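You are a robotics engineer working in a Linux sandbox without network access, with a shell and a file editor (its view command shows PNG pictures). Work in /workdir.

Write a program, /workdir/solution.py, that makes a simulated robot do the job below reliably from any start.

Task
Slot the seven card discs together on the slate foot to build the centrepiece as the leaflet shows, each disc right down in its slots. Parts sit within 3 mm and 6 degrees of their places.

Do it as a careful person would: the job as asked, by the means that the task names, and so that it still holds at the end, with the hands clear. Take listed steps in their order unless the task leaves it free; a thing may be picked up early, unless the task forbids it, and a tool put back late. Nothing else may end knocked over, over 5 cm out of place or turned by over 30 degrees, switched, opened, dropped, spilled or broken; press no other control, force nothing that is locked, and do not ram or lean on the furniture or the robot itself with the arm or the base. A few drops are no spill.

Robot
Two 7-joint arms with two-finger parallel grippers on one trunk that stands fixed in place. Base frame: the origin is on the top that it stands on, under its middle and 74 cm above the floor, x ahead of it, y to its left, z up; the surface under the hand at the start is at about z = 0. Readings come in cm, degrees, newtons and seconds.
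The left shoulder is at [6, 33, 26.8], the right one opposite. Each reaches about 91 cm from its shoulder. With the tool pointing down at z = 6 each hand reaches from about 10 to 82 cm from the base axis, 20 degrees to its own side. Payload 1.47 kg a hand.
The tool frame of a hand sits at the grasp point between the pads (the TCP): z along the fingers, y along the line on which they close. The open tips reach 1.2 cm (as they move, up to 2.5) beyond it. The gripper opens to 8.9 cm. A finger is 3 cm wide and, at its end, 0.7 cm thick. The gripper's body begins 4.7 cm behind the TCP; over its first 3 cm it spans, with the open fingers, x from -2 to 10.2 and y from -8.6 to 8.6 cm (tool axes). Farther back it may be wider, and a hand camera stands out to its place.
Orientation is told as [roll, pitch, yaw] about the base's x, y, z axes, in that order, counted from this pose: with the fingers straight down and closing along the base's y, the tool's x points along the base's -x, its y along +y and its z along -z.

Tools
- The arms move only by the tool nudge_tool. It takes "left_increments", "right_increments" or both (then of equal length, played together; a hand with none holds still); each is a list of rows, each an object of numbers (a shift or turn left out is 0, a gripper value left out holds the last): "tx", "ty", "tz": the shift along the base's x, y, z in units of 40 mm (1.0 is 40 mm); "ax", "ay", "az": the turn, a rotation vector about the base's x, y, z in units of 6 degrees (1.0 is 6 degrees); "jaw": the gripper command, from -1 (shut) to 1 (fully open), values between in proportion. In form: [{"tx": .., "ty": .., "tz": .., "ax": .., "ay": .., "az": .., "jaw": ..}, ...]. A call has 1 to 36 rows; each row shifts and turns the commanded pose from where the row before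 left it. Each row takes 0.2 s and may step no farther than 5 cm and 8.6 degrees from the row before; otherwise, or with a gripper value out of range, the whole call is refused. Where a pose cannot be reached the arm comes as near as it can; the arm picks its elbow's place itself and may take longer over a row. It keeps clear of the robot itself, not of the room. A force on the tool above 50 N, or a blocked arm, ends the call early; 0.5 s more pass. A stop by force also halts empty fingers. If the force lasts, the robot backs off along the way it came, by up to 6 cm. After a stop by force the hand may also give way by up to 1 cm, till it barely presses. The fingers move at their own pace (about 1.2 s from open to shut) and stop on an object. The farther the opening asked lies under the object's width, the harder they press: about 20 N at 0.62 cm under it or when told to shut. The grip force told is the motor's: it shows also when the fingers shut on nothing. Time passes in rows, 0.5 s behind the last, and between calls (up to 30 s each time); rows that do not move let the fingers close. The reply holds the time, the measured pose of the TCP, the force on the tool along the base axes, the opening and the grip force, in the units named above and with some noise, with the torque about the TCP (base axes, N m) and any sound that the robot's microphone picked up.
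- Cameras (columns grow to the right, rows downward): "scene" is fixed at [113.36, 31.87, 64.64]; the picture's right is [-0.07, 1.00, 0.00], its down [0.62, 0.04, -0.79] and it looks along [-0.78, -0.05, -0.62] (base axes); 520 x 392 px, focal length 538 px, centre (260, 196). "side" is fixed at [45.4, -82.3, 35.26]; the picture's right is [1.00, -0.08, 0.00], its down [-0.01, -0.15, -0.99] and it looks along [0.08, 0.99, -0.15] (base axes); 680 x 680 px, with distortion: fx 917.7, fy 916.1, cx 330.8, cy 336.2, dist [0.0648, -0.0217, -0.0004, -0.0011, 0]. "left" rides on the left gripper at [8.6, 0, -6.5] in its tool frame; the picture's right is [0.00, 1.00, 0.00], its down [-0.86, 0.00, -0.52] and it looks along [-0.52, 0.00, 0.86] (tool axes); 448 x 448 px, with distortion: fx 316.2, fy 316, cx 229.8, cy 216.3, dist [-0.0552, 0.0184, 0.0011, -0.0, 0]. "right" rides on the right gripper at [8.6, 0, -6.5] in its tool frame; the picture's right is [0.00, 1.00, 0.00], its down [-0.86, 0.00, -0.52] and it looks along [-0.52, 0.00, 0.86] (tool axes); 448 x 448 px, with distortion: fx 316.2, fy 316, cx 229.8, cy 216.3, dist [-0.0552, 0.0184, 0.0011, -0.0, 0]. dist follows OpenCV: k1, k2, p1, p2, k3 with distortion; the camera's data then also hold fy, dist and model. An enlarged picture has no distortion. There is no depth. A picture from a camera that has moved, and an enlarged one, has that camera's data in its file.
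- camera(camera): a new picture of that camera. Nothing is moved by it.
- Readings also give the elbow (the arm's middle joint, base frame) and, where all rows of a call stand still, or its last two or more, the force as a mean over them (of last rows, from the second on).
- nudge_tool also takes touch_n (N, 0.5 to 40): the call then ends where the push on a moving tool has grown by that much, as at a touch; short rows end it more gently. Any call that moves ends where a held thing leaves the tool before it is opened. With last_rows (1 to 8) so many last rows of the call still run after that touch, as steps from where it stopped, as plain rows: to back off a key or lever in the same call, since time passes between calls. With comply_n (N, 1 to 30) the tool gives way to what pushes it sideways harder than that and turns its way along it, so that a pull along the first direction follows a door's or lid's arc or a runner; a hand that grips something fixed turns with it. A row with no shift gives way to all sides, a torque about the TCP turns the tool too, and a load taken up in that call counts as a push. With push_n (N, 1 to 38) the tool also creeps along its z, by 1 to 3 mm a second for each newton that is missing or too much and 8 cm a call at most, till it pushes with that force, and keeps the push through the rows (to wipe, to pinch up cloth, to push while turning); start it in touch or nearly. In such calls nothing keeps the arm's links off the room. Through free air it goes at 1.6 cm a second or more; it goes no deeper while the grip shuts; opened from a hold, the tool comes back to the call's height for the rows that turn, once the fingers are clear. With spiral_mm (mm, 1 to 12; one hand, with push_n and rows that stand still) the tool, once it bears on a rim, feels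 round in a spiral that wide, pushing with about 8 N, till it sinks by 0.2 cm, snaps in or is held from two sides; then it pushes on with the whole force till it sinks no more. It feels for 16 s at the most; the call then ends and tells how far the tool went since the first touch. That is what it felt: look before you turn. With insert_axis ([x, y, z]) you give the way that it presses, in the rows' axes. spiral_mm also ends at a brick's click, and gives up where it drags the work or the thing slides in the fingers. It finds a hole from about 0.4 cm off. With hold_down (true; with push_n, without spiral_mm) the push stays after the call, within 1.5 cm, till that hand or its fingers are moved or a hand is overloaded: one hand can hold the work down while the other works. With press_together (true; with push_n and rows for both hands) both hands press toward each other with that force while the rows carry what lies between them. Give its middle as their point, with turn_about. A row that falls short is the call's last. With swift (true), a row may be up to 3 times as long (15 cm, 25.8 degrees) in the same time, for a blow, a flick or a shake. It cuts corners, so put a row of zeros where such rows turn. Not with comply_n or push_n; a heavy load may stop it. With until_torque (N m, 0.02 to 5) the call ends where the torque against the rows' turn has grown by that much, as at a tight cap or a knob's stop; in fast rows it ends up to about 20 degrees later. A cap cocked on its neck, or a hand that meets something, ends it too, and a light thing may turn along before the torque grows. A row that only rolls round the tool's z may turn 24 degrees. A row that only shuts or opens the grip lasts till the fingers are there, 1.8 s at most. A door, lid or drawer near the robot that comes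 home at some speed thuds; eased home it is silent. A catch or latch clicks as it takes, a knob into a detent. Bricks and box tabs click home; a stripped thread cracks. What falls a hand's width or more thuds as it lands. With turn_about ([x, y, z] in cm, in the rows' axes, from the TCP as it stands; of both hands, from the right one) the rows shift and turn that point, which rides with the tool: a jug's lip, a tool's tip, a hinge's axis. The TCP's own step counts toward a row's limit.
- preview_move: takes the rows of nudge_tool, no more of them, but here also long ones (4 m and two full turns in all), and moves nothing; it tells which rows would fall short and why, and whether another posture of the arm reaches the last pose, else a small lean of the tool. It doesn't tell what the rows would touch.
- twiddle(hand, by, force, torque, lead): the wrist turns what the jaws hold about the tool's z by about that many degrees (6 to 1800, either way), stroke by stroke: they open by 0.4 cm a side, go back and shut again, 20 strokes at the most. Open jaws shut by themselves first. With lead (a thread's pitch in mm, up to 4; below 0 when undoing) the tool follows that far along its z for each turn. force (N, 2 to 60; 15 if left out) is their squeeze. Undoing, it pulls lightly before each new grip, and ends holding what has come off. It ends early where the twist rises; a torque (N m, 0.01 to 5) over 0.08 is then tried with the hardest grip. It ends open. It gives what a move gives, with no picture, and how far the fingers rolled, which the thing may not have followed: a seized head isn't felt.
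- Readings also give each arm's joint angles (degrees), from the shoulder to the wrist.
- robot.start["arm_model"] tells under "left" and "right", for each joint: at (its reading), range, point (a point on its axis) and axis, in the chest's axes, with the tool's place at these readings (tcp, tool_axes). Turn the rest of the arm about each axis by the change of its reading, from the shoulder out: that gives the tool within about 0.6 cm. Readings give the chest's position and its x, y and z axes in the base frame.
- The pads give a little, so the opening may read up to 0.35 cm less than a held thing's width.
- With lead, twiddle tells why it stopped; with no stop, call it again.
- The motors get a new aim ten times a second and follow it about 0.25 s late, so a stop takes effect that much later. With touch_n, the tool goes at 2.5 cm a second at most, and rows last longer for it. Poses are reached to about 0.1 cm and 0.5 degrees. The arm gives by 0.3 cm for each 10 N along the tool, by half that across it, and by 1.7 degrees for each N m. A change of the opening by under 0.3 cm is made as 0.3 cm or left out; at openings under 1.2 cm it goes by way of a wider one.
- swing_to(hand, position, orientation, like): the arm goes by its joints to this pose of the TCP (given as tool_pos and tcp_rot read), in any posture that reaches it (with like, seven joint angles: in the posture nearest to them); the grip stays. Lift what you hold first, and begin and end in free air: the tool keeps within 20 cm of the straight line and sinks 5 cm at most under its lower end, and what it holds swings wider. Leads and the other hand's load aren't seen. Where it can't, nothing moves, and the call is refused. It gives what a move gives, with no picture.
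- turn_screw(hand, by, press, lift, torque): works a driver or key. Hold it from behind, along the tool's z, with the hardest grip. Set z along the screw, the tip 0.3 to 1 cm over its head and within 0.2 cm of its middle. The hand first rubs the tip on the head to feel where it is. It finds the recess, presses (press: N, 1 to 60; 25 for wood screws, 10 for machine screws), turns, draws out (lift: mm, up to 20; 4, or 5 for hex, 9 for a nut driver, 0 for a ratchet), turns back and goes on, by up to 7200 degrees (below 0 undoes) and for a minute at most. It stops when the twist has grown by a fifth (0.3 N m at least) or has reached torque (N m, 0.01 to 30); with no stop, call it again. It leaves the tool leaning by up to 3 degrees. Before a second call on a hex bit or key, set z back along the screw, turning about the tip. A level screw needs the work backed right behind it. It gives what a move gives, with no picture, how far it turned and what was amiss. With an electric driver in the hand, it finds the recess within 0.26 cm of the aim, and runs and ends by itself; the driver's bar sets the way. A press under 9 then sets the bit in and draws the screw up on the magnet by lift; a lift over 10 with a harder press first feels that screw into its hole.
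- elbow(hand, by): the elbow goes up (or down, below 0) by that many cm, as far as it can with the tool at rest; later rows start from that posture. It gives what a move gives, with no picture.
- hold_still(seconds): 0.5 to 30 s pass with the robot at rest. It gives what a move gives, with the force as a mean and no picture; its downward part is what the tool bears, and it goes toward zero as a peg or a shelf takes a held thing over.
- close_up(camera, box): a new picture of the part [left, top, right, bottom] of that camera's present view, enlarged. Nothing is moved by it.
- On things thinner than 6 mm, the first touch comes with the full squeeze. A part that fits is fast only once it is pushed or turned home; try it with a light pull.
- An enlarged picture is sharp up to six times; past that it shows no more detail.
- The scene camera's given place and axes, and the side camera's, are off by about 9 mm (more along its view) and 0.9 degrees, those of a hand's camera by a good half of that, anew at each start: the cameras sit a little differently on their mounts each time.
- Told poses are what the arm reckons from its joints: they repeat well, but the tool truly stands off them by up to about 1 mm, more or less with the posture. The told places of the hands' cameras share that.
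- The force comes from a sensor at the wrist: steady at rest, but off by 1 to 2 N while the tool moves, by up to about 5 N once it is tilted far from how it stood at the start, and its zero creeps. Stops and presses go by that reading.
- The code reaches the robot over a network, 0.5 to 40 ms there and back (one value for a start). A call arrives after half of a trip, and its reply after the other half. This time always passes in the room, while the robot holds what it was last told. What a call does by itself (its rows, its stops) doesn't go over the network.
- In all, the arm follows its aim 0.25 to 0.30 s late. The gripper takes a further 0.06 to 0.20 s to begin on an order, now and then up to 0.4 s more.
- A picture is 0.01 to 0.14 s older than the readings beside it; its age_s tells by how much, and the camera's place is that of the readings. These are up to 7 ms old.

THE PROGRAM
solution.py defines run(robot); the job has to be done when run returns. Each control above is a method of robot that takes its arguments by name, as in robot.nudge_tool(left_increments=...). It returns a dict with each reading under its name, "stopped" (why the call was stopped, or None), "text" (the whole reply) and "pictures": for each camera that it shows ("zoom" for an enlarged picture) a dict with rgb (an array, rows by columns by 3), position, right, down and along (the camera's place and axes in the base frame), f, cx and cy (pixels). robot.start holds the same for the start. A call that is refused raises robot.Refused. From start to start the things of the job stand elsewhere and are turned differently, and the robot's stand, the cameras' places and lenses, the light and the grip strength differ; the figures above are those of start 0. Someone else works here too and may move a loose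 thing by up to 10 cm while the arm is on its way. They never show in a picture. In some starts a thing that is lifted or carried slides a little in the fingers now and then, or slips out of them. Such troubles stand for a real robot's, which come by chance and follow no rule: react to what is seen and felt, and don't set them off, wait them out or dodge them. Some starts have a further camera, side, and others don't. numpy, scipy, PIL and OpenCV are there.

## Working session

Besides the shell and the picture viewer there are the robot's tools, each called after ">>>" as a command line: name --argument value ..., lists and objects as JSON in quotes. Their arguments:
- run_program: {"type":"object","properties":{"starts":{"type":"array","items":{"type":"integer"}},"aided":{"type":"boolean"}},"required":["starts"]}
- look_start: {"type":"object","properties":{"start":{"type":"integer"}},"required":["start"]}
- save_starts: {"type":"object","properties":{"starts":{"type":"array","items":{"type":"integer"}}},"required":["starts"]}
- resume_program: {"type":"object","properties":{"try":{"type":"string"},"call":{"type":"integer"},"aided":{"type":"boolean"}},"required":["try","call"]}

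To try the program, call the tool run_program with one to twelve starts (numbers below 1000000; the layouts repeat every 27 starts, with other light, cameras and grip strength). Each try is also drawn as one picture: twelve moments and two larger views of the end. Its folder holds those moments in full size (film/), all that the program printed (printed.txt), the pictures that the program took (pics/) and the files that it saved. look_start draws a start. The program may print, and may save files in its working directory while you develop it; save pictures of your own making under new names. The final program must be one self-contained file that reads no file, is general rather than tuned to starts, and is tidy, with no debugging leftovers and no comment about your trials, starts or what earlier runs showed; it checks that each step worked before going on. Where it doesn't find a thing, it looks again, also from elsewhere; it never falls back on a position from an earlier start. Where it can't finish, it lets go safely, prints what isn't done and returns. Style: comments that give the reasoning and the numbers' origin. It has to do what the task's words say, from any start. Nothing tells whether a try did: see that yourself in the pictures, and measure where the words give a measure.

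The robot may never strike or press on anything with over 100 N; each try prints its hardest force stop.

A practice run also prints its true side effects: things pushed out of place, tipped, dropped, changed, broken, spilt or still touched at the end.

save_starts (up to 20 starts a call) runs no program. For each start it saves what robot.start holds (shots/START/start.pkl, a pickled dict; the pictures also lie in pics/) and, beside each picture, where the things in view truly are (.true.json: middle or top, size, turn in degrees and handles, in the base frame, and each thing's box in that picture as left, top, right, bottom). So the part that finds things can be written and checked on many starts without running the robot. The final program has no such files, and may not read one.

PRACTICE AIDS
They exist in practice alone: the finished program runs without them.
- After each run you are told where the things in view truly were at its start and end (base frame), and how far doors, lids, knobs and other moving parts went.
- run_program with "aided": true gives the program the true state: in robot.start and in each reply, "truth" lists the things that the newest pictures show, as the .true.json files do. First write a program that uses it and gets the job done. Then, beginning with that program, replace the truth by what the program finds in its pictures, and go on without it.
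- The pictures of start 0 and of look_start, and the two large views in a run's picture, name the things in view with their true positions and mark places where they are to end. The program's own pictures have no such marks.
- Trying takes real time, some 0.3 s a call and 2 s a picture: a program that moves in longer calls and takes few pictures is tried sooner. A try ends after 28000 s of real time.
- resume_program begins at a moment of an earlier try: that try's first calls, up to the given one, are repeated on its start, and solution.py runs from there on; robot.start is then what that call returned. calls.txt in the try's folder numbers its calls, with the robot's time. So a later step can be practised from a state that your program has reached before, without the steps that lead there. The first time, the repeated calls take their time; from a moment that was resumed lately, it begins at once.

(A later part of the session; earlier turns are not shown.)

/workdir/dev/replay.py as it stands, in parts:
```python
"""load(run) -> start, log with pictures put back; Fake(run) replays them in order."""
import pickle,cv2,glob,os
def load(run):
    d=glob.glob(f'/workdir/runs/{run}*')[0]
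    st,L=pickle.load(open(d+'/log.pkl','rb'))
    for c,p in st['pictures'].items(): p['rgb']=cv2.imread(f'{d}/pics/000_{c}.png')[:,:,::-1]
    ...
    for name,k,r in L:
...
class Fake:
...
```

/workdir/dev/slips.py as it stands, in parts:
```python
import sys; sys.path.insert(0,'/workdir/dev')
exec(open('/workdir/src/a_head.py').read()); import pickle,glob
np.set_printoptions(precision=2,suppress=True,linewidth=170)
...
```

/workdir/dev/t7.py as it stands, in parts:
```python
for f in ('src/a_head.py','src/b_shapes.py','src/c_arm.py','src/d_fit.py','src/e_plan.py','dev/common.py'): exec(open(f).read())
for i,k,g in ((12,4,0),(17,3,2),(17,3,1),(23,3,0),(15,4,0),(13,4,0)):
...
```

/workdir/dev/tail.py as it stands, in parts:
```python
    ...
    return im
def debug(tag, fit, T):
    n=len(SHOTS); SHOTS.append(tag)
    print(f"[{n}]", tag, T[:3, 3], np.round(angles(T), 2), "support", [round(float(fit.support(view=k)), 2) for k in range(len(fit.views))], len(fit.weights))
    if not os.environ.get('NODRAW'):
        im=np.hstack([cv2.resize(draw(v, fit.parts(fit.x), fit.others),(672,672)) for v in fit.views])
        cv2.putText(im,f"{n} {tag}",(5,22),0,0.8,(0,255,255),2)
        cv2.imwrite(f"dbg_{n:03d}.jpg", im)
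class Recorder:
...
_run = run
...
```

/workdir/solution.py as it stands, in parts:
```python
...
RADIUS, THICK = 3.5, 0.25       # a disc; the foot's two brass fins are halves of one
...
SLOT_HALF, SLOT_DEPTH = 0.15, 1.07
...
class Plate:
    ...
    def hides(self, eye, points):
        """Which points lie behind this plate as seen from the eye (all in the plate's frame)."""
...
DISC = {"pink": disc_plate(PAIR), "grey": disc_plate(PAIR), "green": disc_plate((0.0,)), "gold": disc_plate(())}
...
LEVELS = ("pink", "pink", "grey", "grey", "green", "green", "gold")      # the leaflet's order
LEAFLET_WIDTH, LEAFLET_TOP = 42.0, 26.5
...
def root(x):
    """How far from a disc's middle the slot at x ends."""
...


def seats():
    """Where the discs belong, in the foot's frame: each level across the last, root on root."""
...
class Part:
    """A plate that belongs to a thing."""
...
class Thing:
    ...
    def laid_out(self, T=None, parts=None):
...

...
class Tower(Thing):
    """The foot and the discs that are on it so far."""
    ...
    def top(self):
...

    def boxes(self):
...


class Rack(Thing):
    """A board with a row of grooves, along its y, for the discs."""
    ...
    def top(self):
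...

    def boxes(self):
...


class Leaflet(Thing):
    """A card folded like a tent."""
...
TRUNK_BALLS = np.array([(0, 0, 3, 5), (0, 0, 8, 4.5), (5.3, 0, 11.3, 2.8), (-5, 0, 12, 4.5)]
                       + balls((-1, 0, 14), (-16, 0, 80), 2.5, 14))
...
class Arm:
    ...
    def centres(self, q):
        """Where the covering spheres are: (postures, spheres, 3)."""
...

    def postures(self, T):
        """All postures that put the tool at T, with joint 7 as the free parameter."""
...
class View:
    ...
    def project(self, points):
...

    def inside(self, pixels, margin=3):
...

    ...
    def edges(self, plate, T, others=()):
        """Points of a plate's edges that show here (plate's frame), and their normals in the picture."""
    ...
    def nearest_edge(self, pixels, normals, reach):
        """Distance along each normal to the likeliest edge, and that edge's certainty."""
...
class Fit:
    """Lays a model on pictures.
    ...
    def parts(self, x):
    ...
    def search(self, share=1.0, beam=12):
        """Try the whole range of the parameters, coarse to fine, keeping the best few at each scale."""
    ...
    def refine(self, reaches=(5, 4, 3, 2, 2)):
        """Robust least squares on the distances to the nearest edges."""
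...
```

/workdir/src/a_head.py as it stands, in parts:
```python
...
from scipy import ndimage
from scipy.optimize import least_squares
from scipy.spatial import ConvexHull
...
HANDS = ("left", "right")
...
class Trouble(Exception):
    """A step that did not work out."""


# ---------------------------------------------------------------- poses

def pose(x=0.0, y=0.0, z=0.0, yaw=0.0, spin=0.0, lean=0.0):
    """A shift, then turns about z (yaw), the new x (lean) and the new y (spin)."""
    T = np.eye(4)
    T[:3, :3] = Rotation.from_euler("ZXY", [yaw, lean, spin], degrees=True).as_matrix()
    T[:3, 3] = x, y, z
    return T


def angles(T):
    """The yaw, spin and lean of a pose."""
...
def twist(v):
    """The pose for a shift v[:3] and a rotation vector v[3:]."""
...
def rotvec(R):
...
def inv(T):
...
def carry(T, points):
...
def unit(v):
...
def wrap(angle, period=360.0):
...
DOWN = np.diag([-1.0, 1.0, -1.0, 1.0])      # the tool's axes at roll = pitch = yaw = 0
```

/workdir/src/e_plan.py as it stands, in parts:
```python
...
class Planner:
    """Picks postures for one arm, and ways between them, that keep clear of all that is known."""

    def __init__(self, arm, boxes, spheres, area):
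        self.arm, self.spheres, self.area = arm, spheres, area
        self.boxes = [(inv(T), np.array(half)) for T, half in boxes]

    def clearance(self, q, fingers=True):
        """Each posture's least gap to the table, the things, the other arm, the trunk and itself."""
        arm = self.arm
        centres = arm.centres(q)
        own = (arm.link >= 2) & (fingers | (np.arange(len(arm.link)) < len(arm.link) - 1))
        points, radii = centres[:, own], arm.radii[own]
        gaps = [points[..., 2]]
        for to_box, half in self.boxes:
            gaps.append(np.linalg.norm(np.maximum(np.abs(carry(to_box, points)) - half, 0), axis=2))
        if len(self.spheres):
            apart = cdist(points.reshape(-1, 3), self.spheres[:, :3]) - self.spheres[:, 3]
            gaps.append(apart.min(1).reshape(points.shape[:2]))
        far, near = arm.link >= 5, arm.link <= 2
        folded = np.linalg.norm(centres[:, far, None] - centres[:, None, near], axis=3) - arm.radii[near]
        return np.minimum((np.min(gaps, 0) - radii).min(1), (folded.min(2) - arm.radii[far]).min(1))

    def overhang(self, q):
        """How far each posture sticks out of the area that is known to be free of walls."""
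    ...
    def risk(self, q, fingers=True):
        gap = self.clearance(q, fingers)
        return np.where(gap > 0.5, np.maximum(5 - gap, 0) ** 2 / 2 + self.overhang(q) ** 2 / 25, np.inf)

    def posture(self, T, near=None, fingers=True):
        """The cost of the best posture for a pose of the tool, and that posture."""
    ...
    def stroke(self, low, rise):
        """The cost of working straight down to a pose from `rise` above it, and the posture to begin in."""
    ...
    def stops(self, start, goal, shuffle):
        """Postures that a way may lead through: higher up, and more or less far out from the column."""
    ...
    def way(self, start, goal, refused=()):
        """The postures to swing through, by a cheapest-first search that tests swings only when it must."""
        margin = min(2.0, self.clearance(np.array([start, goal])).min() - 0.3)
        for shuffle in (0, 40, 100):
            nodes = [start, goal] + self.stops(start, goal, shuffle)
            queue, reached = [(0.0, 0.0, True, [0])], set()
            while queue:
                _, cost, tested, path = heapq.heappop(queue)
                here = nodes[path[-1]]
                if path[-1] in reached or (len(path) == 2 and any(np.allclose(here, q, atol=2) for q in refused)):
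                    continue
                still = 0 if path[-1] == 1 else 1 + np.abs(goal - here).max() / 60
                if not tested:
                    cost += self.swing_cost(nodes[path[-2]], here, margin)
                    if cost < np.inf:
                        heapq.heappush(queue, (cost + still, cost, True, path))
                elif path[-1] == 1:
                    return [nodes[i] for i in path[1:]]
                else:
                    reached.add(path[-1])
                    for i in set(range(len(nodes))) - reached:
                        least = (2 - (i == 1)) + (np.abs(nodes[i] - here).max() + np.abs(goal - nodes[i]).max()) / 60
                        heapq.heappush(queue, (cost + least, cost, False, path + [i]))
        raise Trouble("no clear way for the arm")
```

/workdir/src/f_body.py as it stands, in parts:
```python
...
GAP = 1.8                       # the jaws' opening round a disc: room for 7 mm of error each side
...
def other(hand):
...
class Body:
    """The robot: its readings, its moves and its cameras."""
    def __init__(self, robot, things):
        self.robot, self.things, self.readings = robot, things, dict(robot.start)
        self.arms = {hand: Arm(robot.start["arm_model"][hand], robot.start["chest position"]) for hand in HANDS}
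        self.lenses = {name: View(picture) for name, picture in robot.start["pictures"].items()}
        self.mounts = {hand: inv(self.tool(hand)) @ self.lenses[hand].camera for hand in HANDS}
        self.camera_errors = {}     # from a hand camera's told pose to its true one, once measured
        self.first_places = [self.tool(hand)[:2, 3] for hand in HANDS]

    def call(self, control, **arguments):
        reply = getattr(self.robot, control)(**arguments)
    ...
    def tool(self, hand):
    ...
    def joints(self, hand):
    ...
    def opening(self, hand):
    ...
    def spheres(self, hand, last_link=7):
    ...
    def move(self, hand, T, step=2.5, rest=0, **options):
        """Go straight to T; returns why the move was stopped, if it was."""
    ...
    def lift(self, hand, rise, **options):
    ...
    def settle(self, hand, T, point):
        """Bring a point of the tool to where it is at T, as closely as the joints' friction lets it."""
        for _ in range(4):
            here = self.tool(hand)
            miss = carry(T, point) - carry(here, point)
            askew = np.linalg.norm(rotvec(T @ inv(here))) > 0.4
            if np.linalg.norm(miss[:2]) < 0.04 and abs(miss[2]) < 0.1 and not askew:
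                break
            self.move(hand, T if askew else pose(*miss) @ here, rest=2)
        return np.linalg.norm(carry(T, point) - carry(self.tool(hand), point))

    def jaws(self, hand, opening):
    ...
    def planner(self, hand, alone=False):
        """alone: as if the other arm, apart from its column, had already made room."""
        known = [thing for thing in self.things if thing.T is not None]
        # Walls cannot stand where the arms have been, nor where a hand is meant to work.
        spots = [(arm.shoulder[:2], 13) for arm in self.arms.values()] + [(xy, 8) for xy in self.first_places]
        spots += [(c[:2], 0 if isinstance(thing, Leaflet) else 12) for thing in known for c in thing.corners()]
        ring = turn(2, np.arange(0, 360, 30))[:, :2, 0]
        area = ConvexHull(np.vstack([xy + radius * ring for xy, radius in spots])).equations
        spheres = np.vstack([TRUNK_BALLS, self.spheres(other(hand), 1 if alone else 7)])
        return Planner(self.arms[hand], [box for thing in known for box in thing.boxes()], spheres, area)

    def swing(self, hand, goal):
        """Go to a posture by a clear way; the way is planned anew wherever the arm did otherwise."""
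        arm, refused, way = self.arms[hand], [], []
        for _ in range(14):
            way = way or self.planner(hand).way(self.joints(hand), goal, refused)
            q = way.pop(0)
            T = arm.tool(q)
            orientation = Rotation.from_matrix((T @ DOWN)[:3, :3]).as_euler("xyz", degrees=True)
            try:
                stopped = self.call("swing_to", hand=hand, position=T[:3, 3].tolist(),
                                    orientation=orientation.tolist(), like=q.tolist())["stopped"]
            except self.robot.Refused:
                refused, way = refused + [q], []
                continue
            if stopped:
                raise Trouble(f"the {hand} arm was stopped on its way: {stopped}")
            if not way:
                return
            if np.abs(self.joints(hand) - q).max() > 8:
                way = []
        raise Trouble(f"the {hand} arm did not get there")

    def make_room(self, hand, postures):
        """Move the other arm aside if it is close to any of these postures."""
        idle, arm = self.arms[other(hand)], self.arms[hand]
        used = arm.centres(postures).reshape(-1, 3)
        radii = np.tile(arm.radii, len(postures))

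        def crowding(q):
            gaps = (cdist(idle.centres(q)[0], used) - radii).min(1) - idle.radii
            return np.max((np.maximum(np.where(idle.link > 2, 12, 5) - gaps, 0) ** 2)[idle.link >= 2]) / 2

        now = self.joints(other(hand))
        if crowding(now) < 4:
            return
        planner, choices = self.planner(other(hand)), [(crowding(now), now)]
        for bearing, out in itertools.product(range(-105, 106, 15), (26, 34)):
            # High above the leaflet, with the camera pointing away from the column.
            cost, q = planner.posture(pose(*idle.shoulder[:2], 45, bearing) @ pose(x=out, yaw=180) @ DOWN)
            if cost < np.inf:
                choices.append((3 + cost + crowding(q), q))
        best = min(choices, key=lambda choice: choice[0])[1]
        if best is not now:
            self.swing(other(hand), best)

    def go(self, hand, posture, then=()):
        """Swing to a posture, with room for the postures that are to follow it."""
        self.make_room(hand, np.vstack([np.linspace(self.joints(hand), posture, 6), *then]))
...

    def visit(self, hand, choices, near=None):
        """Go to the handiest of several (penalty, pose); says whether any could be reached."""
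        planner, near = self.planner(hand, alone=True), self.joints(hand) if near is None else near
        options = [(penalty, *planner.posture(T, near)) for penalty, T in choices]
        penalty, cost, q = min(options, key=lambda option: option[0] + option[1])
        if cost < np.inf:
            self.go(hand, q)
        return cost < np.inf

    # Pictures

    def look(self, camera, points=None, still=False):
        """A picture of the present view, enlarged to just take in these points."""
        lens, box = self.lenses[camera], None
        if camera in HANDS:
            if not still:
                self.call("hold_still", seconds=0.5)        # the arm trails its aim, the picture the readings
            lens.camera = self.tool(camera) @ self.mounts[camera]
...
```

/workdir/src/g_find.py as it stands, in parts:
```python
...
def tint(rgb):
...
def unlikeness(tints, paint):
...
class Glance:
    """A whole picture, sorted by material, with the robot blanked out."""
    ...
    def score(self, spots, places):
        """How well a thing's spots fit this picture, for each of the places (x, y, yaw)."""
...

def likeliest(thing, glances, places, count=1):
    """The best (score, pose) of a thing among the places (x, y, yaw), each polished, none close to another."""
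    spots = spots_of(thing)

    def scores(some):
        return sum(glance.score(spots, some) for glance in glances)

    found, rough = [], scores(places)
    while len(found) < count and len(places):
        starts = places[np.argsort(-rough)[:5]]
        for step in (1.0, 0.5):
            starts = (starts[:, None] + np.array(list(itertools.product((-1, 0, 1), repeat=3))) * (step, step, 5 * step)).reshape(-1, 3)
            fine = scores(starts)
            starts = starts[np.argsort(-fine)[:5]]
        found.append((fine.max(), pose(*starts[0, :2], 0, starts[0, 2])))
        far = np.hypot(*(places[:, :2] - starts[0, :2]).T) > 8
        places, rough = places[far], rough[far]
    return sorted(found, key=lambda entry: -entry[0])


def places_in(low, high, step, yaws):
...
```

```bash
cd /workdir && python3 - <<'E'
s=open('src/e_plan.py').read()
s=s.replace('''    def __init__(self, arm, boxes, spheres, area):
        self.arm, self.spheres, self.area = arm, spheres, area
''','''    def __init__(self, arm, boxes, spheres, area, floor):
        self.arm, self.spheres, self.area, self.floor = arm, spheres, area, floor
''')
s=s.replace("gaps = [points[..., 2]]","gaps = [points[..., 2] - self.floor * (arm.link[own] >= 4)]")
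s=s.replace('''        gap = self.clearance(q, fingers)
        return np.where(gap > 0.5, np.maximum(5 - gap, 0) ** 2 / 2 + self.overhang(q) ** 2 / 25, np.inf)''','''        # The robot stops of its own accord where these spheres come within 1 to 2 cm of its other parts.
        gap = self.clearance(q, fingers)
        tight = np.maximum(5 - gap, 0) ** 2 / 2 + 20 * np.maximum(2.2 - gap, 0)
        return np.where(gap > 0.8, tight + self.overhang(q) ** 2 / 25, np.inf)''')
s=s.replace('''            nodes = [start, goal] + self.stops(start, goal, shuffle)
''','''            nodes = [start, goal] + self.stops(start, goal, shuffle)
''')
open('src/e_plan.py','w').write(s)

s=open('src/f_body.py').read()
s=s.replace('''        return Planner(self.arms[hand], [box for thing in known for box in thing.boxes()], spheres, area)
''','''        return Planner(self.arms[hand], [box for thing in known for box in thing.boxes()], spheres, area, self.floor)
''')
s=s.replace('''        self.first_places = [self.tool(hand)[:2, 3] for hand in HANDS]
''','''        self.first_places = [self.tool(hand)[:2, 3] for hand in HANDS]
        self.floor = LEAFLET_TOP    # the hands stay above the tallest thing until all are found
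''')
s=s.replace('''            if np.linalg.norm(miss[:2]) < 0.04 and abs(miss[2]) < 0.1 and not askew:
                break
            self.move(hand, T if askew else pose(*miss) @ here, rest=2)''','''            if np.linalg.norm(miss[:2]) < 0.05 and abs(miss[2]) < 0.12 and not askew:
                break
            # A joint that comes unstuck overshoots, so a small miss is only made up in part.
            self.move(hand, T if askew or np.linalg.norm(miss) > 0.2 else pose(*0.6 * miss) @ here, rest=2)''')
a=s.index("    def make_room"); b=s.index("    def go(")
s=s[:a]+'''    def make_room(self, hand, postures):
        """Move the other arm aside if it is close to any of these postures."""
        idle, arm = self.arms[other(hand)], self.arms[hand]
        used, radii = arm.centres(postures).reshape(-1, 3), np.tile(arm.radii, len(postures))
        movable = idle.link >= 2

        def crowding(q):
            gaps = (cdist(idle.centres(q)[0, movable], used) - radii).min(1) - idle.radii[movable]
            wanted = np.where(idle.link[movable] > 2, 10, 5)
            return np.max(np.maximum(wanted - gaps, 0) ** 2 / 2 + 20 * np.maximum(2.5 - gaps, 0))

        now = self.joints(other(hand))
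        if crowding(now) < 3:
            return
        # Resting postures, with the hand high and pointing down.  While the upper arm stands about upright,
        # joints 1 and 3 can turn against each other, which swings the shoulder's bulge out of the way.
        rests = np.array([(idle.mirror * bearing - twisted, back, twisted, 85 - back, 0, 95, 0)
                          for bearing in range(-105, 106, 15) for back in (-5, -20) for twisted in range(-90, 91, 30)], float)
        rests = rests[np.all((rests > idle.low + 10) & (rests < idle.high - 10), axis=1)]
        costs = (self.planner(other(hand)).risk(rests) + [crowding(q) for q in rests]
                 + np.abs(rests[:, 2]) / 45 + np.abs(rests - now)[:, :6].max(1) / 60)
        if costs.min() < crowding(now):
            self.swing(other(hand), rests[np.argmin(costs)])

'''+s[b:]
a=s.index("    def visit"); b=s.index("    # Pictures")
s=s[:a]+'''    def visit(self, choices, near=None):
        """Go to the handiest of several (penalty, hand, pose); returns that hand."""
        planners, options = {hand: self.planner(hand, alone=True) for hand in HANDS}, []
        for penalty, hand, T in sorted(choices, key=lambda choice: choice[0]):
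            if len(options) >= 3 and penalty > options[2][0]:
                break
            cost, q = planners[hand].posture(T, self.joints(hand) if near is None else near)
            if cost < np.inf:
                options = sorted(options + [(penalty + cost, hand, q)], key=lambda option: option[0])
        for _, hand, q in options[:3]:
            try:
                self.go(hand, q)
                return hand
            except NoWay:
                pass
        raise NoWay("no hand can get to a place to look from")

'''+s[b:]
s=s.replace('''                refused, way = refused + [q], []
                continue
''','''                refused, way = refused + [q], []
                if sum(np.array_equal(q, goal) for q in refused) > 2:
                    break
                continue
''').replace('''raise Trouble(f"the {hand} arm did not get there")''','''raise NoWay(f"the {hand} arm found no way")''')
s+='''
    def glance(self, camera):
        standing = [self.spheres(hand) for hand in HANDS if hand != camera] + [self.spheres(hand, 4) for hand in HANDS]
        return Glance(self.look(camera), np.vstack([TRUNK_BALLS, *standing]))
'''
open('src/f_body.py','w').write(s)
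s=open('src/e_plan.py').read().replace('raise Trouble("no clear way','raise NoWay("no clear way'); open('src/e_plan.py','w').write(s)
s=open('src/a_head.py').read()
s=s.replace('''    """A step that did not work out."""
''','''    """A step that did not work out."""


class NoWay(Trouble):
    """An arm cannot get to where it is wanted."""


class Missing(Trouble):
    """A thing is not where it was last seen."""

    def __init__(self, thing):
        super().__init__(f"the {thing.name} is not where it was")
        self.thing = thing
''').replace("import least_squares","import least_squares, linear_sum_assignment")
open('src/a_head.py','w').write(s)
E
cat > src/h_job.py <<'E'


# ---------------------------------------------------------------- measuring things

def viewpoint(target, yaw, height, back=0.0, aside=0.0):
    """An upright tool pose over a target, drawn back to its camera's side."""
    return pose(*target, yaw) @ pose(-back, aside, height) @ DOWN


def around(T, margin):
    """The corners of a box round the disc at T."""
    return carry(T, np.array(list(itertools.product((-1, 1), repeat=3))) * (np.array([RADIUS, 0, RADIUS]) + margin))


def locate(thing, T, views, spread, others=()):
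    """Fit a thing's place on the table (x, y, z, yaw) to pictures, from T on; returns it and its support."""
    fit = Fit(views, lambda x: thing.laid_out(T @ pose(*x)), spread, others).search().search(0.25).refine()
    debug("locate " + thing.name, fit, T @ pose(*fit.x))
    return T @ pose(*fit.x), min(fit.support(view=k) for k in range(len(views)))


def detail(thing, part, views, spread, others=()):
    """Fit one of a thing's parts by itself, free in all six ways; returns its pose and support."""
    rest = thing.laid_out(parts=[p for p in thing.parts if p is not part]) + list(others)
    T = thing.T @ part.place
    fit = Fit(views, lambda x: [(part.plate, T @ twist(x))], spread, rest).refine((7, 5, 4, 3, 2, 2))
    debug("detail", fit, T @ twist(fit.x), fit.x)
    return T @ twist(fit.x), min(fit.support(view=k) for k in range(len(views)))


def face_tint(view, thing, disc):
    """The middling tint of a disc's face, from the spots on its upper part that nothing hides."""
    eye = view.camera[:3, 3]
    T = thing.T @ disc.place
    side = np.sign(carry(inv(T), eye)[1]) * (THICK / 2 + 0.02)
    points = carry(T, [(x, side, z) for x in np.linspace(-2.8, 2.8, 15) for z in np.linspace(-1, 2, 7)
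                       if 1.7 < math.hypot(x, z) < 3.0 and (z < 1.5 or abs(x) < 1.5)])
    points = points[view.inside(view.project(points))]
    for plate, where in thing.laid_out() + view.in_front:
        points = points[~plate.hides(carry(inv(where), eye), carry(inv(where), points))]
    if len(points) < 8 or abs(unit(carry(inv(T), eye))[1]) < 0.15:
        return None
    columns, rows = np.rint(view.project(points)).astype(int).T
    return np.median(tint(view.rgb[rows, columns]), 0)


def slide(view, disc, T, others=()):
    """How a disc that should be at T sits in the fingers, from the hand's own edge-on picture.

    The fingers leave it free only to slide, and its weight slides it straight down.  That
    lengthens the strip of rim in the picture; the strip's sides tell where its plane is.
    """
    def fit_at(T):
        return Fit([view], lambda x: [(disc.plate, T @ pose(y=x[0], yaw=x[1], lean=x[2]))], (0.2, 0.7, 0.7), others)

    fit = fit_at(T).search().refine()
    T = fit.parts(fit.x)[0][1]
    drops, scores = np.arange(-0.6, 3.1, 0.05), []
    for drop in drops:
        points, normals = view.edges(disc.plate, pose(z=-drop) @ T, others)
        pixels = view.project(carry(pose(z=-drop) @ T, points))
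        offsets, weights = view.nearest_edge(pixels, normals, 3)
        hits = (weights > 0.1) * np.exp(-(offsets / 1.8) ** 2)
        # Each row of the picture counts once, for or against; the strip's end counts like 15 rows.
        sides, end = np.abs(normals[:, 0]) > 0.7, pixels[:, 1] < pixels[:, 1].min(initial=np.inf) + 2
        order = np.argsort(pixels[sides, 1])
        rows = np.diff(pixels[sides, 1][order], prepend=pixels[:, 1].min(initial=0) * 0 + (pixels[sides, 1].min() if sides.any() else 0))
        scores.append(np.sum(np.minimum(rows, 8) * (hits[sides][order] - 0.4)) + 15 * np.sum(hits[end & ~sides]) / max(1, np.sum(end & ~sides)))
    drop = drops[np.argmax(scores)]
    fit = fit_at(pose(z=-drop) @ T).refine()
    debug("slide", fit, fit.parts(fit.x)[0][1], np.r_[drop, max(scores)])
    return fit.parts(fit.x)[0][1], drop, fit.support()


# ---------------------------------------------------------------- the job

GRIP_HEIGHT = 2.7               # TCP above a disc's middle: the fingertips, 2.4 on, stay above the discs below
HOVER = 11.0                    # this far above its place a disc (7 across) clears its neighbours by 4
MEETING = 2 * SLOT_DEPTH        # this far above its seat a disc's rim meets the rims below
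LOOKOUT = 38.0                  # TCP height for overviews: above the leaflet with room to spare


def grip(tilt):
    """The tool in the frame of the disc that it holds; the tilt is about the disc's middle, in its plane."""
    return pose(spin=tilt) @ pose(z=GRIP_HEIGHT) @ DOWN


class Job:
    def __init__(self, robot):
        self.tower, self.racks, self.leaflet = Tower(), [Rack(4), Rack(3)], Leaflet()
        self.body = Body(robot, [self.tower, *self.racks, self.leaflet])
        self.glances = []           # whole pictures taken since anything last moved
        self.tints = {}             # each racked disc's tint, less the table's
        self.favourite = None       # the hand that reaches the work best
        self.load = None            # (hand, disc, the disc's pose in the tool's frame)
        self.failed = []            # ways of going about a disc that came to nothing

    # Finding things

    def free_places(self, thing, last=None):
        """Where a thing may stand: near where it last did, or else anywhere in the arms' reach."""
        turns = {Tower: 15, Rack: 15, Leaflet: 10}[type(thing)]
        if last is not None:
            # Things get moved by up to 10 cm; the rest is for the cameras' errors.
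            places = places_in(last[:2, 3] - 18, last[:2, 3] + 18, 1.5, angles(last)[0] + np.arange(-60, 61, turns))
        elif thing is self.leaflet:
            places = places_in((-40, -80), (90, 80), 2.0, np.arange(0, 360, turns))
        else:
            places = places_in((-30, -80), (86, 80), 1.5, np.arange(0, 180, turns))
        for known in self.body.things:
            if known.T is not None and known is not thing:
                places = places[np.hypot(*(places[:, :2] - known.T[:2, 3]).T) > 9]
        return places

    def overlook(self, thing, T):
        """Take a hand's camera to where it sees a place well, the discs of a rack by their faces."""
        body, choices = self.body, []
        for hand, more, back in itertools.product(HANDS, range(0, 360, 30), (4, 12, 22)):
            if thing is self.leaflet:
                penalty, height, back = abs(wrap(more - 90)) / 10, LOOKOUT + 7, back + 10
            else:
                penalty, height = abs(back - 12) / 2, LOOKOUT
                if thing in self.racks:
                    penalty += (0, 2, 12, 30)[abs(int(wrap(more - 90, 180))) // 30]
            choices.append((penalty, hand, viewpoint(T[:3, 3], angles(T)[0] + more, height, back)))
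        hand = body.visit(choices)
        self.glances.append(body.glance(hand))
        return hand

    def confirm(self, thing, hand, T):
        """Whether the thing's edges are there, in an enlarged picture; if so it is placed by them."""
        view = self.body.look(hand, np.vstack([around(where, 2.5) for _, where in thing.laid_out(T)]), still=True)
        starts = (0, -20, 20, -40, 40) if thing is self.tower else (0,)
        for more in starts:
            found, support = locate(thing, T @ pose(yaw=more), [view], (2, 2, 0.3, 12))
            if support > (0.7 if thing is self.tower else 0.45):
                break
        else:
            return False
        thing.T = found
        for disc in thing.discs() if thing in self.racks else ():
            seen = face_tint(view, thing, disc)
            if seen is not None:
                self.tints[disc] = seen - self.glances[-1].balance
        return all(disc in self.tints for disc in thing.discs()) or thing is self.tower

    def find(self, thing):
        """Look where the pictures so far suggest; a look in vain counts against that place next time."""
        last = thing.T
        for attempt in range(9):
            places = self.free_places(thing, last if attempt < 3 else None)
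            known = [t.T[:2, 3] for t in self.body.things if t.T is not None] or [(30, 0)]
            (score, T), (second, _) = likeliest(thing, self.glances, places, 2, np.mean(known, 0))
            print("find", thing.name, attempt, round(score, 2), round(second, 2), T[:2, 3], angles(T)[0])
            if thing is self.leaflet and score > 0.4 and second < 0.7 * score and len(self.glances) > 1:
                thing.T = T
                return True
            try:
                hand = self.overlook(thing, T)
            except NoWay:
                continue
            if thing is not self.leaflet:
                near = places[np.hypot(*(places[:, :2] - T[:2, 3]).T) < 20]
                (score, T), = likeliest(thing, self.glances[-1:], near)
                print("   seen", round(score, 2), T[:2, 3], angles(T)[0])
                if score > 0.15 and self.confirm(thing, hand, T):
                    return True
        return False

    def survey(self):
        body = self.body
        for hand in HANDS:
            # Straight up first: a hand may start beside the leaflet.
            body.lift(hand, max(LOOKOUT - body.tool(hand)[2, 3], 0.5), touch_n=15)
            body.jaws(hand, GAP)
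        self.glances = [body.glance("scene")]
        for thing in (self.tower, *self.racks):
            if not self.find(thing):
                raise Trouble(f"the {thing.name} was not found")
        if not self.find(self.leaflet):
            print("The leaflet was not seen anywhere near the work.")
        body.floor = 0.0
        # The leaflet lists two pink, two grey, two green and one gold: share those out as the tints fit best.
        discs = [disc for rack in self.racks for disc in rack.discs()]
        misfits = np.array([[unlikeness(self.tints[disc], colour) for colour in LEVELS] for disc in discs])
        for i, k in zip(*linear_sum_assignment(misfits)):
            discs[i].colour, discs[i].plate = LEVELS[k], DISC[LEVELS[k]]
            print("disc", LEVELS[k], self.tints[discs[i]], np.sort(misfits[i]).round(1))

        def effort(hand):
            planner = body.planner(hand, alone=True)
            places = [rack.T @ disc.place for rack in self.racks for disc in rack.discs()] + [self.tower.T @ s for s in seats()]
            return sum(min(60, *(planner.stroke(T @ pose(yaw=flip) @ grip(0), HOVER)[0] for flip in (0, 180))) for T in places)

        self.favourite = min(HANDS, key=effort)

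    def calibrate(self, hand):
        """Measure how a hand's camera really sits, from views of the tower."""
        body, tower = self.body, self.tower
        target = (*tower.T[:2, 3], tower.top())
        planner = body.planner(hand, alone=True)
        ahead = min(range(0, 360, 20), key=lambda yaw: sum(
            min(planner.posture(viewpoint(target, yaw + more, 12))[0], 100) for more in (-80, 0, 80)))
        views = []
        # Turning about the tool's axis shows where the camera is; shifting shows how it is turned.
        for more, height, aside in ((-80, 12, 0), (-40, 22, 8), (0, 11, 0), (40, 22, -8), (80, 12, 0)):
            body.visit([(abs(turned) / 4 + up + abs(shift), hand,
                         viewpoint(target, ahead + more + turned, height + up, 0, aside + shift))
                        for turned, up, shift in itertools.product((0, -25, 25, -50, 50), (0, 8), (0, -6, 6))])
            view = body.look(hand, np.vstack([around(T, 1.5) for _, T in tower.laid_out()]))
            T, support = locate(tower, tower.T, [view], (1.5, 1.5, 0.6, 5))
            if support < 0.55:
                raise Missing(tower)
            fit = Fit([view], lambda x: tower.laid_out(T @ twist(x)), (0.3, 0.3, 0.5, 2, 2, 2)).refine()
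            views.append((view.camera, T @ twist(fit.x)))
        level, middle = pose(*tower.T[:2, 3], 0, angles(tower.T)[0]), pose(z=tower.top() - 2)

        def misses(x):
            """x: the tower's pose as this arm reckons it, and the camera's error."""
            found = [inv(level @ middle @ twist(x[:6])) @ camera @ twist(x[6:]) @ inv(camera) @ seen @ middle
                     for camera, seen in views]
            # A degree counts as a mm.  Upright views cannot tell the camera's height from the table's, which is 0.
            return np.r_[np.ravel([[*D[:3, 3], *(rotvec(D) / 10)] for D in found]), x[2], x[3:5] / 50, x[6:] / 100]

        solution = least_squares(misses, np.zeros(12))
        print("calibration", hand, solution.x, np.abs(solution.fun).max(), solution.fun.std())
        if np.abs(solution.fun).max() > 0.15:
            raise Missing(tower)
        body.camera_errors[hand] = twist(solution.x[6:])
        tower.T = level @ pose(*solution.x[:3], solution.x[5])

    # One disc

    def choose(self, colour, seat):
        """The handiest disc of a colour, hand and grip: (hand, rack, disc, flip, tilt)."""
        options = []
        for hand in HANDS:
            planner = self.body.planner(hand, alone=True)
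            for tilt in (0, -10, 10, -20, 20):
                placing = min(planner.stroke(self.tower.T @ seat @ pose(yaw=flip) @ grip(tilt), HOVER)[0] for flip in (0, 180))
                extra = placing + abs(tilt) / 2 + 12 * (hand != self.favourite)
                for rack in self.racks:
                    for disc, flip in itertools.product(rack.discs(), (0, 180)):
                        if disc.colour == colour and extra < np.inf:
                            way = hand, rack, disc, flip, tilt
                            cost = planner.stroke(rack.T @ disc.place @ pose(yaw=flip) @ grip(tilt), HOVER)[0]
                            options.append((cost + extra + 40 * self.failed.count(way), way))
        cost, way = min(options, key=lambda option: option[0], default=(np.inf, None))
        if cost == np.inf:
            raise Trouble(f"no {colour} disc is within reach")
        print("choose", round(cost, 1), way[0], way[1].name, way[3:])
        return way

    def hover(self, hand, low):
        """Swing to above a working pose."""
        planner = self.body.planner(hand, alone=True)
        cost, q = planner.stroke(low, HOVER)
        if cost == np.inf:
            raise NoWay(f"the {hand} arm cannot work there")
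        self.body.go(hand, q, then=[planner.posture(low, q, fingers=False)[1]])

    def look_across(self, hand, T, near=None):
        """A picture of the face of the disc at T."""
        self.body.visit([(abs(abs(more) - 90) / 10 + abs(6 - back) + up, hand,
                          viewpoint(T[:3, 3], angles(T)[0] + more, GRIP_HEIGHT + HOVER + up, back))
                         for more, back, up in itertools.product((-130, -90, -50, 50, 90, 130), (0, 6, 12), (0, 8))], near)
        return self.body.look(hand, around(T, 2.0))

    def descend(self, hand, T, point):
        """Go down to T with a light touch, where nothing should be in the way."""
        stopped = self.body.move(hand, T, touch_n=5)
        if stopped:
            raise Trouble(f"the {hand} hand touched something on its way down")
        miss = self.body.settle(hand, T, point)
        print("descend", round(miss, 3), self.body.joints(hand).round())
        if miss > 0.25:
            raise NoWay(f"the {hand} arm falls short")

    def pick(self, hand, rack, disc, flip, tilt):
        body, middle = self.body, (0, 0, GRIP_HEIGHT)

        def tool_at(T):
            yaw, spin, _ = angles(T @ pose(yaw=flip))
            return pose(*T[:3, 3], yaw, spin) @ grip(tilt)

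        # From the side the disc shows where it stands along its groove and how it is spun.
        near = body.planner(hand, alone=True).stroke(tool_at(rack.T @ disc.place), HOVER)[1]
        views = [self.look_across(hand, rack.T @ disc.place, near)]
        found, support = locate(rack, rack.T, views, (1.2, 1.2, 0.2, 4))
        if support < 0.35:
            raise Missing(rack)
        rack.T = found
        T, support = detail(rack, disc, views, (0.2, 0.1, 0.1, 0.5, 3, 1))
        if support < 0.65:
            raise Missing(rack)
        # Edge-on, with the fingertips 1.3 above the rims, it shows where the fingers have to go.
        self.hover(hand, tool_at(T))
        self.descend(hand, pose(z=4.5) @ tool_at(T), middle)
        views.append(body.look(hand, around(T, 1.0)))
        fit = Fit(views, lambda x: [(disc.plate, T @ twist(x))], (0.15, 0.15, 0.1, 1, 2, 1),
                  rack.laid_out(parts=[part for part in rack.parts if part is not disc])).refine((8, 6, 4, 3, 2, 2))
        T = T @ twist(fit.x)
        debug("both", fit, T, fit.x)
        if min(fit.support(view=0), fit.support(view=1)) < 0.55:
            raise Missing(rack)
        self.descend(hand, tool_at(T), middle)
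        body.jaws(hand, 0)
        if abs(body.opening(hand) - THICK) > 0.12:
            raise Trouble("the fingers did not close on the disc")
        self.load = hand, disc, inv(body.tool(hand)) @ T @ pose(yaw=flip)
        rack.parts.remove(disc)
        body.lift(hand, 2, touch_n=15)
        body.lift(hand, HOVER - 2)

    def aim(self, seat, spread):
        """From a picture of the tower and the held disc: the tool's pose that seats the disc."""
        body, tower, (hand, disc, held) = self.body, self.tower, self.load
        bearers = [part for part in tower.parts if part.place[2, 3] < seat[2, 3] - 1][-2:]
        T = body.tool(hand) @ held
        in_view = [around(tower.T @ part.place, 0.3)[1::2] for part in bearers] + [carry(body.tool(hand), [(3.1, 0, 7), (2.5, 0, 2)])]
        view = body.look(hand, np.vstack(in_view))
        if body.opening(hand) < THICK / 2:
            raise Trouble("the disc has slipped out of the fingers")
        T, drop, support = slide(view, disc, body.tool(hand) @ held)
        if support < 0.5:
            raise Trouble("the disc in the fingers is not seen")
        # A slide that small is within what the picture can tell.
        T = T if abs(drop) > 0.25 else pose(z=drop) @ T
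        self.load = hand, disc, inv(body.tool(hand)) @ T
        found, support = locate(tower, tower.T, [view], (spread, spread, 0.05, 3 * spread), [(disc.plate, T)])
        if support < 0.55:
            raise Missing(tower)
        tower.T, mouths = found, []
        for part in bearers:
            along = carry(inv(part.place), seat[:3, 3])[0]
            bearer, _ = detail(tower, part, [view], (0.08, 0.08, 0.03, 1.5, 0.5, 0.5), [(disc.plate, T)])
            mouths.append(carry(inv(tower.T @ seat) @ bearer, (along, 0, root(along) + 0.4)))
        print("mouths", np.ravel(mouths), "held", (inv(self.load[2]))[:3, 3], np.round(angles(self.load[2] @ DOWN), 2))
        return tower.T @ seat @ pose(*np.mean(mouths, 0)[:2]) @ inv(self.load[2])

    def place(self, seat):
        body, tower, (hand, disc, held) = self.body, self.tower, self.load
        planner = body.planner(hand, alone=True)
        flip = min((0, 180), key=lambda flip: planner.stroke(tower.T @ seat @ pose(yaw=flip) @ inv(held), HOVER)[0])
        seat = seat @ pose(yaw=flip)
        self.hover(hand, tower.T @ seat @ inv(held))
        goal = self.aim(seat, 1.0)
        slots = carry(self.load[2], (0, 0, -2.5))
        body.move(hand, pose(z=MEETING + 0.7) @ goal, touch_n=4)
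        for attempt in range(5):
            goal = self.aim(seat, 0.25)
            height = body.tool(hand)[2, 3] - goal[2, 3]
            if height < 0.3:
                break
            if attempt:
                height += 0.5
            print("settle", body.settle(hand, pose(z=height) @ goal, slots), height)
            stopped = body.move(hand, pose(z=-0.35) @ goal, touch_n=4 + attempt)
            print("insert", bool(stopped), carry(body.tool(hand), slots) - carry(goal, slots), body.readings[hand + "_ft_force"], body.readings[hand + "_moment"])
            if body.tool(hand)[2, 3] - goal[2, 3] < 0.2 and (stopped or body.readings[hand + "_ft_force"][2] > 1.5):
                break
        else:
            raise Trouble("the disc does not go down in its slots")
        body.jaws(hand, GAP)
        self.load = None
        body.lift(hand, HOVER)
        tower.parts.append(Part(disc.plate, seat, disc.colour))
        views = [self.look_across(hand, tower.T @ seat)]
        found, support = locate(tower, tower.T, views, (0.4, 0.4, 0.05, 1.5))
        if support < 0.55:
            raise Missing(tower)
        tower.T = found
        T, support = detail(tower, tower.parts[-1], views, (0.1, 0.05, 0.2, 1, 2, 1))
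        print("CHECK", (inv(tower.T @ seat) @ T)[:3, 3], rotvec(inv(tower.T @ seat) @ T), support)

    def build(self):
        body = self.body
        self.survey()
        for colour, seat in zip(LEVELS, seats()):
            print("=====", colour)
            count = len(self.tower.parts)
            for attempt in range(4):
                way = None
                try:
                    if self.load is None:
                        way = self.choose(colour, seat)
                        if way[0] not in body.camera_errors:
                            self.calibrate(way[0])
                        self.pick(*way)
                    self.place(seat)
                except Trouble as trouble:
                    print("TROUBLE", trouble, body.readings["time"])
                    for hand in HANDS:
                        if body.tool(hand)[2, 3] < 28:
                            body.lift(hand, 28 - body.tool(hand)[2, 3])
                    if "slipped" in str(trouble):
                        body.look("scene")
                        raise
                    if isinstance(trouble, Missing):
                        self.glances = [body.glance("scene")]
                        if not self.find(trouble.thing):
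                            raise
                    else:
                        self.failed.append(way)
                if len(self.tower.parts) > count:
                    break
            else:
                raise Trouble("gave up")
        print("DONE")


def run(robot):
    Job(robot).build()
E
python3 - <<'E'
s=open('/workdir/src/g_find.py').read()
s=s.replace('''def likeliest(thing, glances, places, count=1):
    """The best (score, pose) of a thing among the places (x, y, yaw), each polished, none close to another."""''','''def likeliest(thing, glances, places, count=1, middle=None):
    """The best (score, pose) of a thing among the places (x, y, yaw), each polished, none close to another.

    Of places that no picture shows, those nearest to `middle` come first.
    """''')
s=s.replace('''        return sum(glance.score(spots, some) for glance in glances)''','''        total = sum(glance.score(spots, some) for glance in glances)
        return total if middle is None else total - np.hypot(*(some[:, :2] - middle).T) / 2000''')
open('/workdir/src/g_find.py','w').write(s)
s=open('/workdir/dev/tail.py').read()
s=s.replace('def debug(tag, fit, T):','def debug(tag, fit, T, more=""):').replace('len(fit.weights))\n','len(fit.weights), more)\n')
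s=s.replace("    if not os.environ.get('NODRAW'):","    if os.environ.get('DRAW'):").replace('f"dbg_{n:03d}.jpg"','f"/workdir/view/dbg_{n:03d}.jpg"')
open('/workdir/dev/tail.py','w').write(s)
E
cat > dev/mk.sh <<'E'
cd /workdir; cat src/*.py dev/tail.py > solution.py && python3 -c "import solution"
E
cat > dev/rp.py <<'E'
"""replay a run with the present code: DRAW=1 python3 dev/rp.py 012"""
import glob,sys,os
for f in sorted(glob.glob('/workdir/src/*.py'))+['/workdir/dev/tail.py','/workdir/dev/replay.py']: exec(compile(open(f).read(),f,'exec'))
_run(Fake(sys.argv[1]))
E
sh dev/mk.sh
```

```text
(no output)
```

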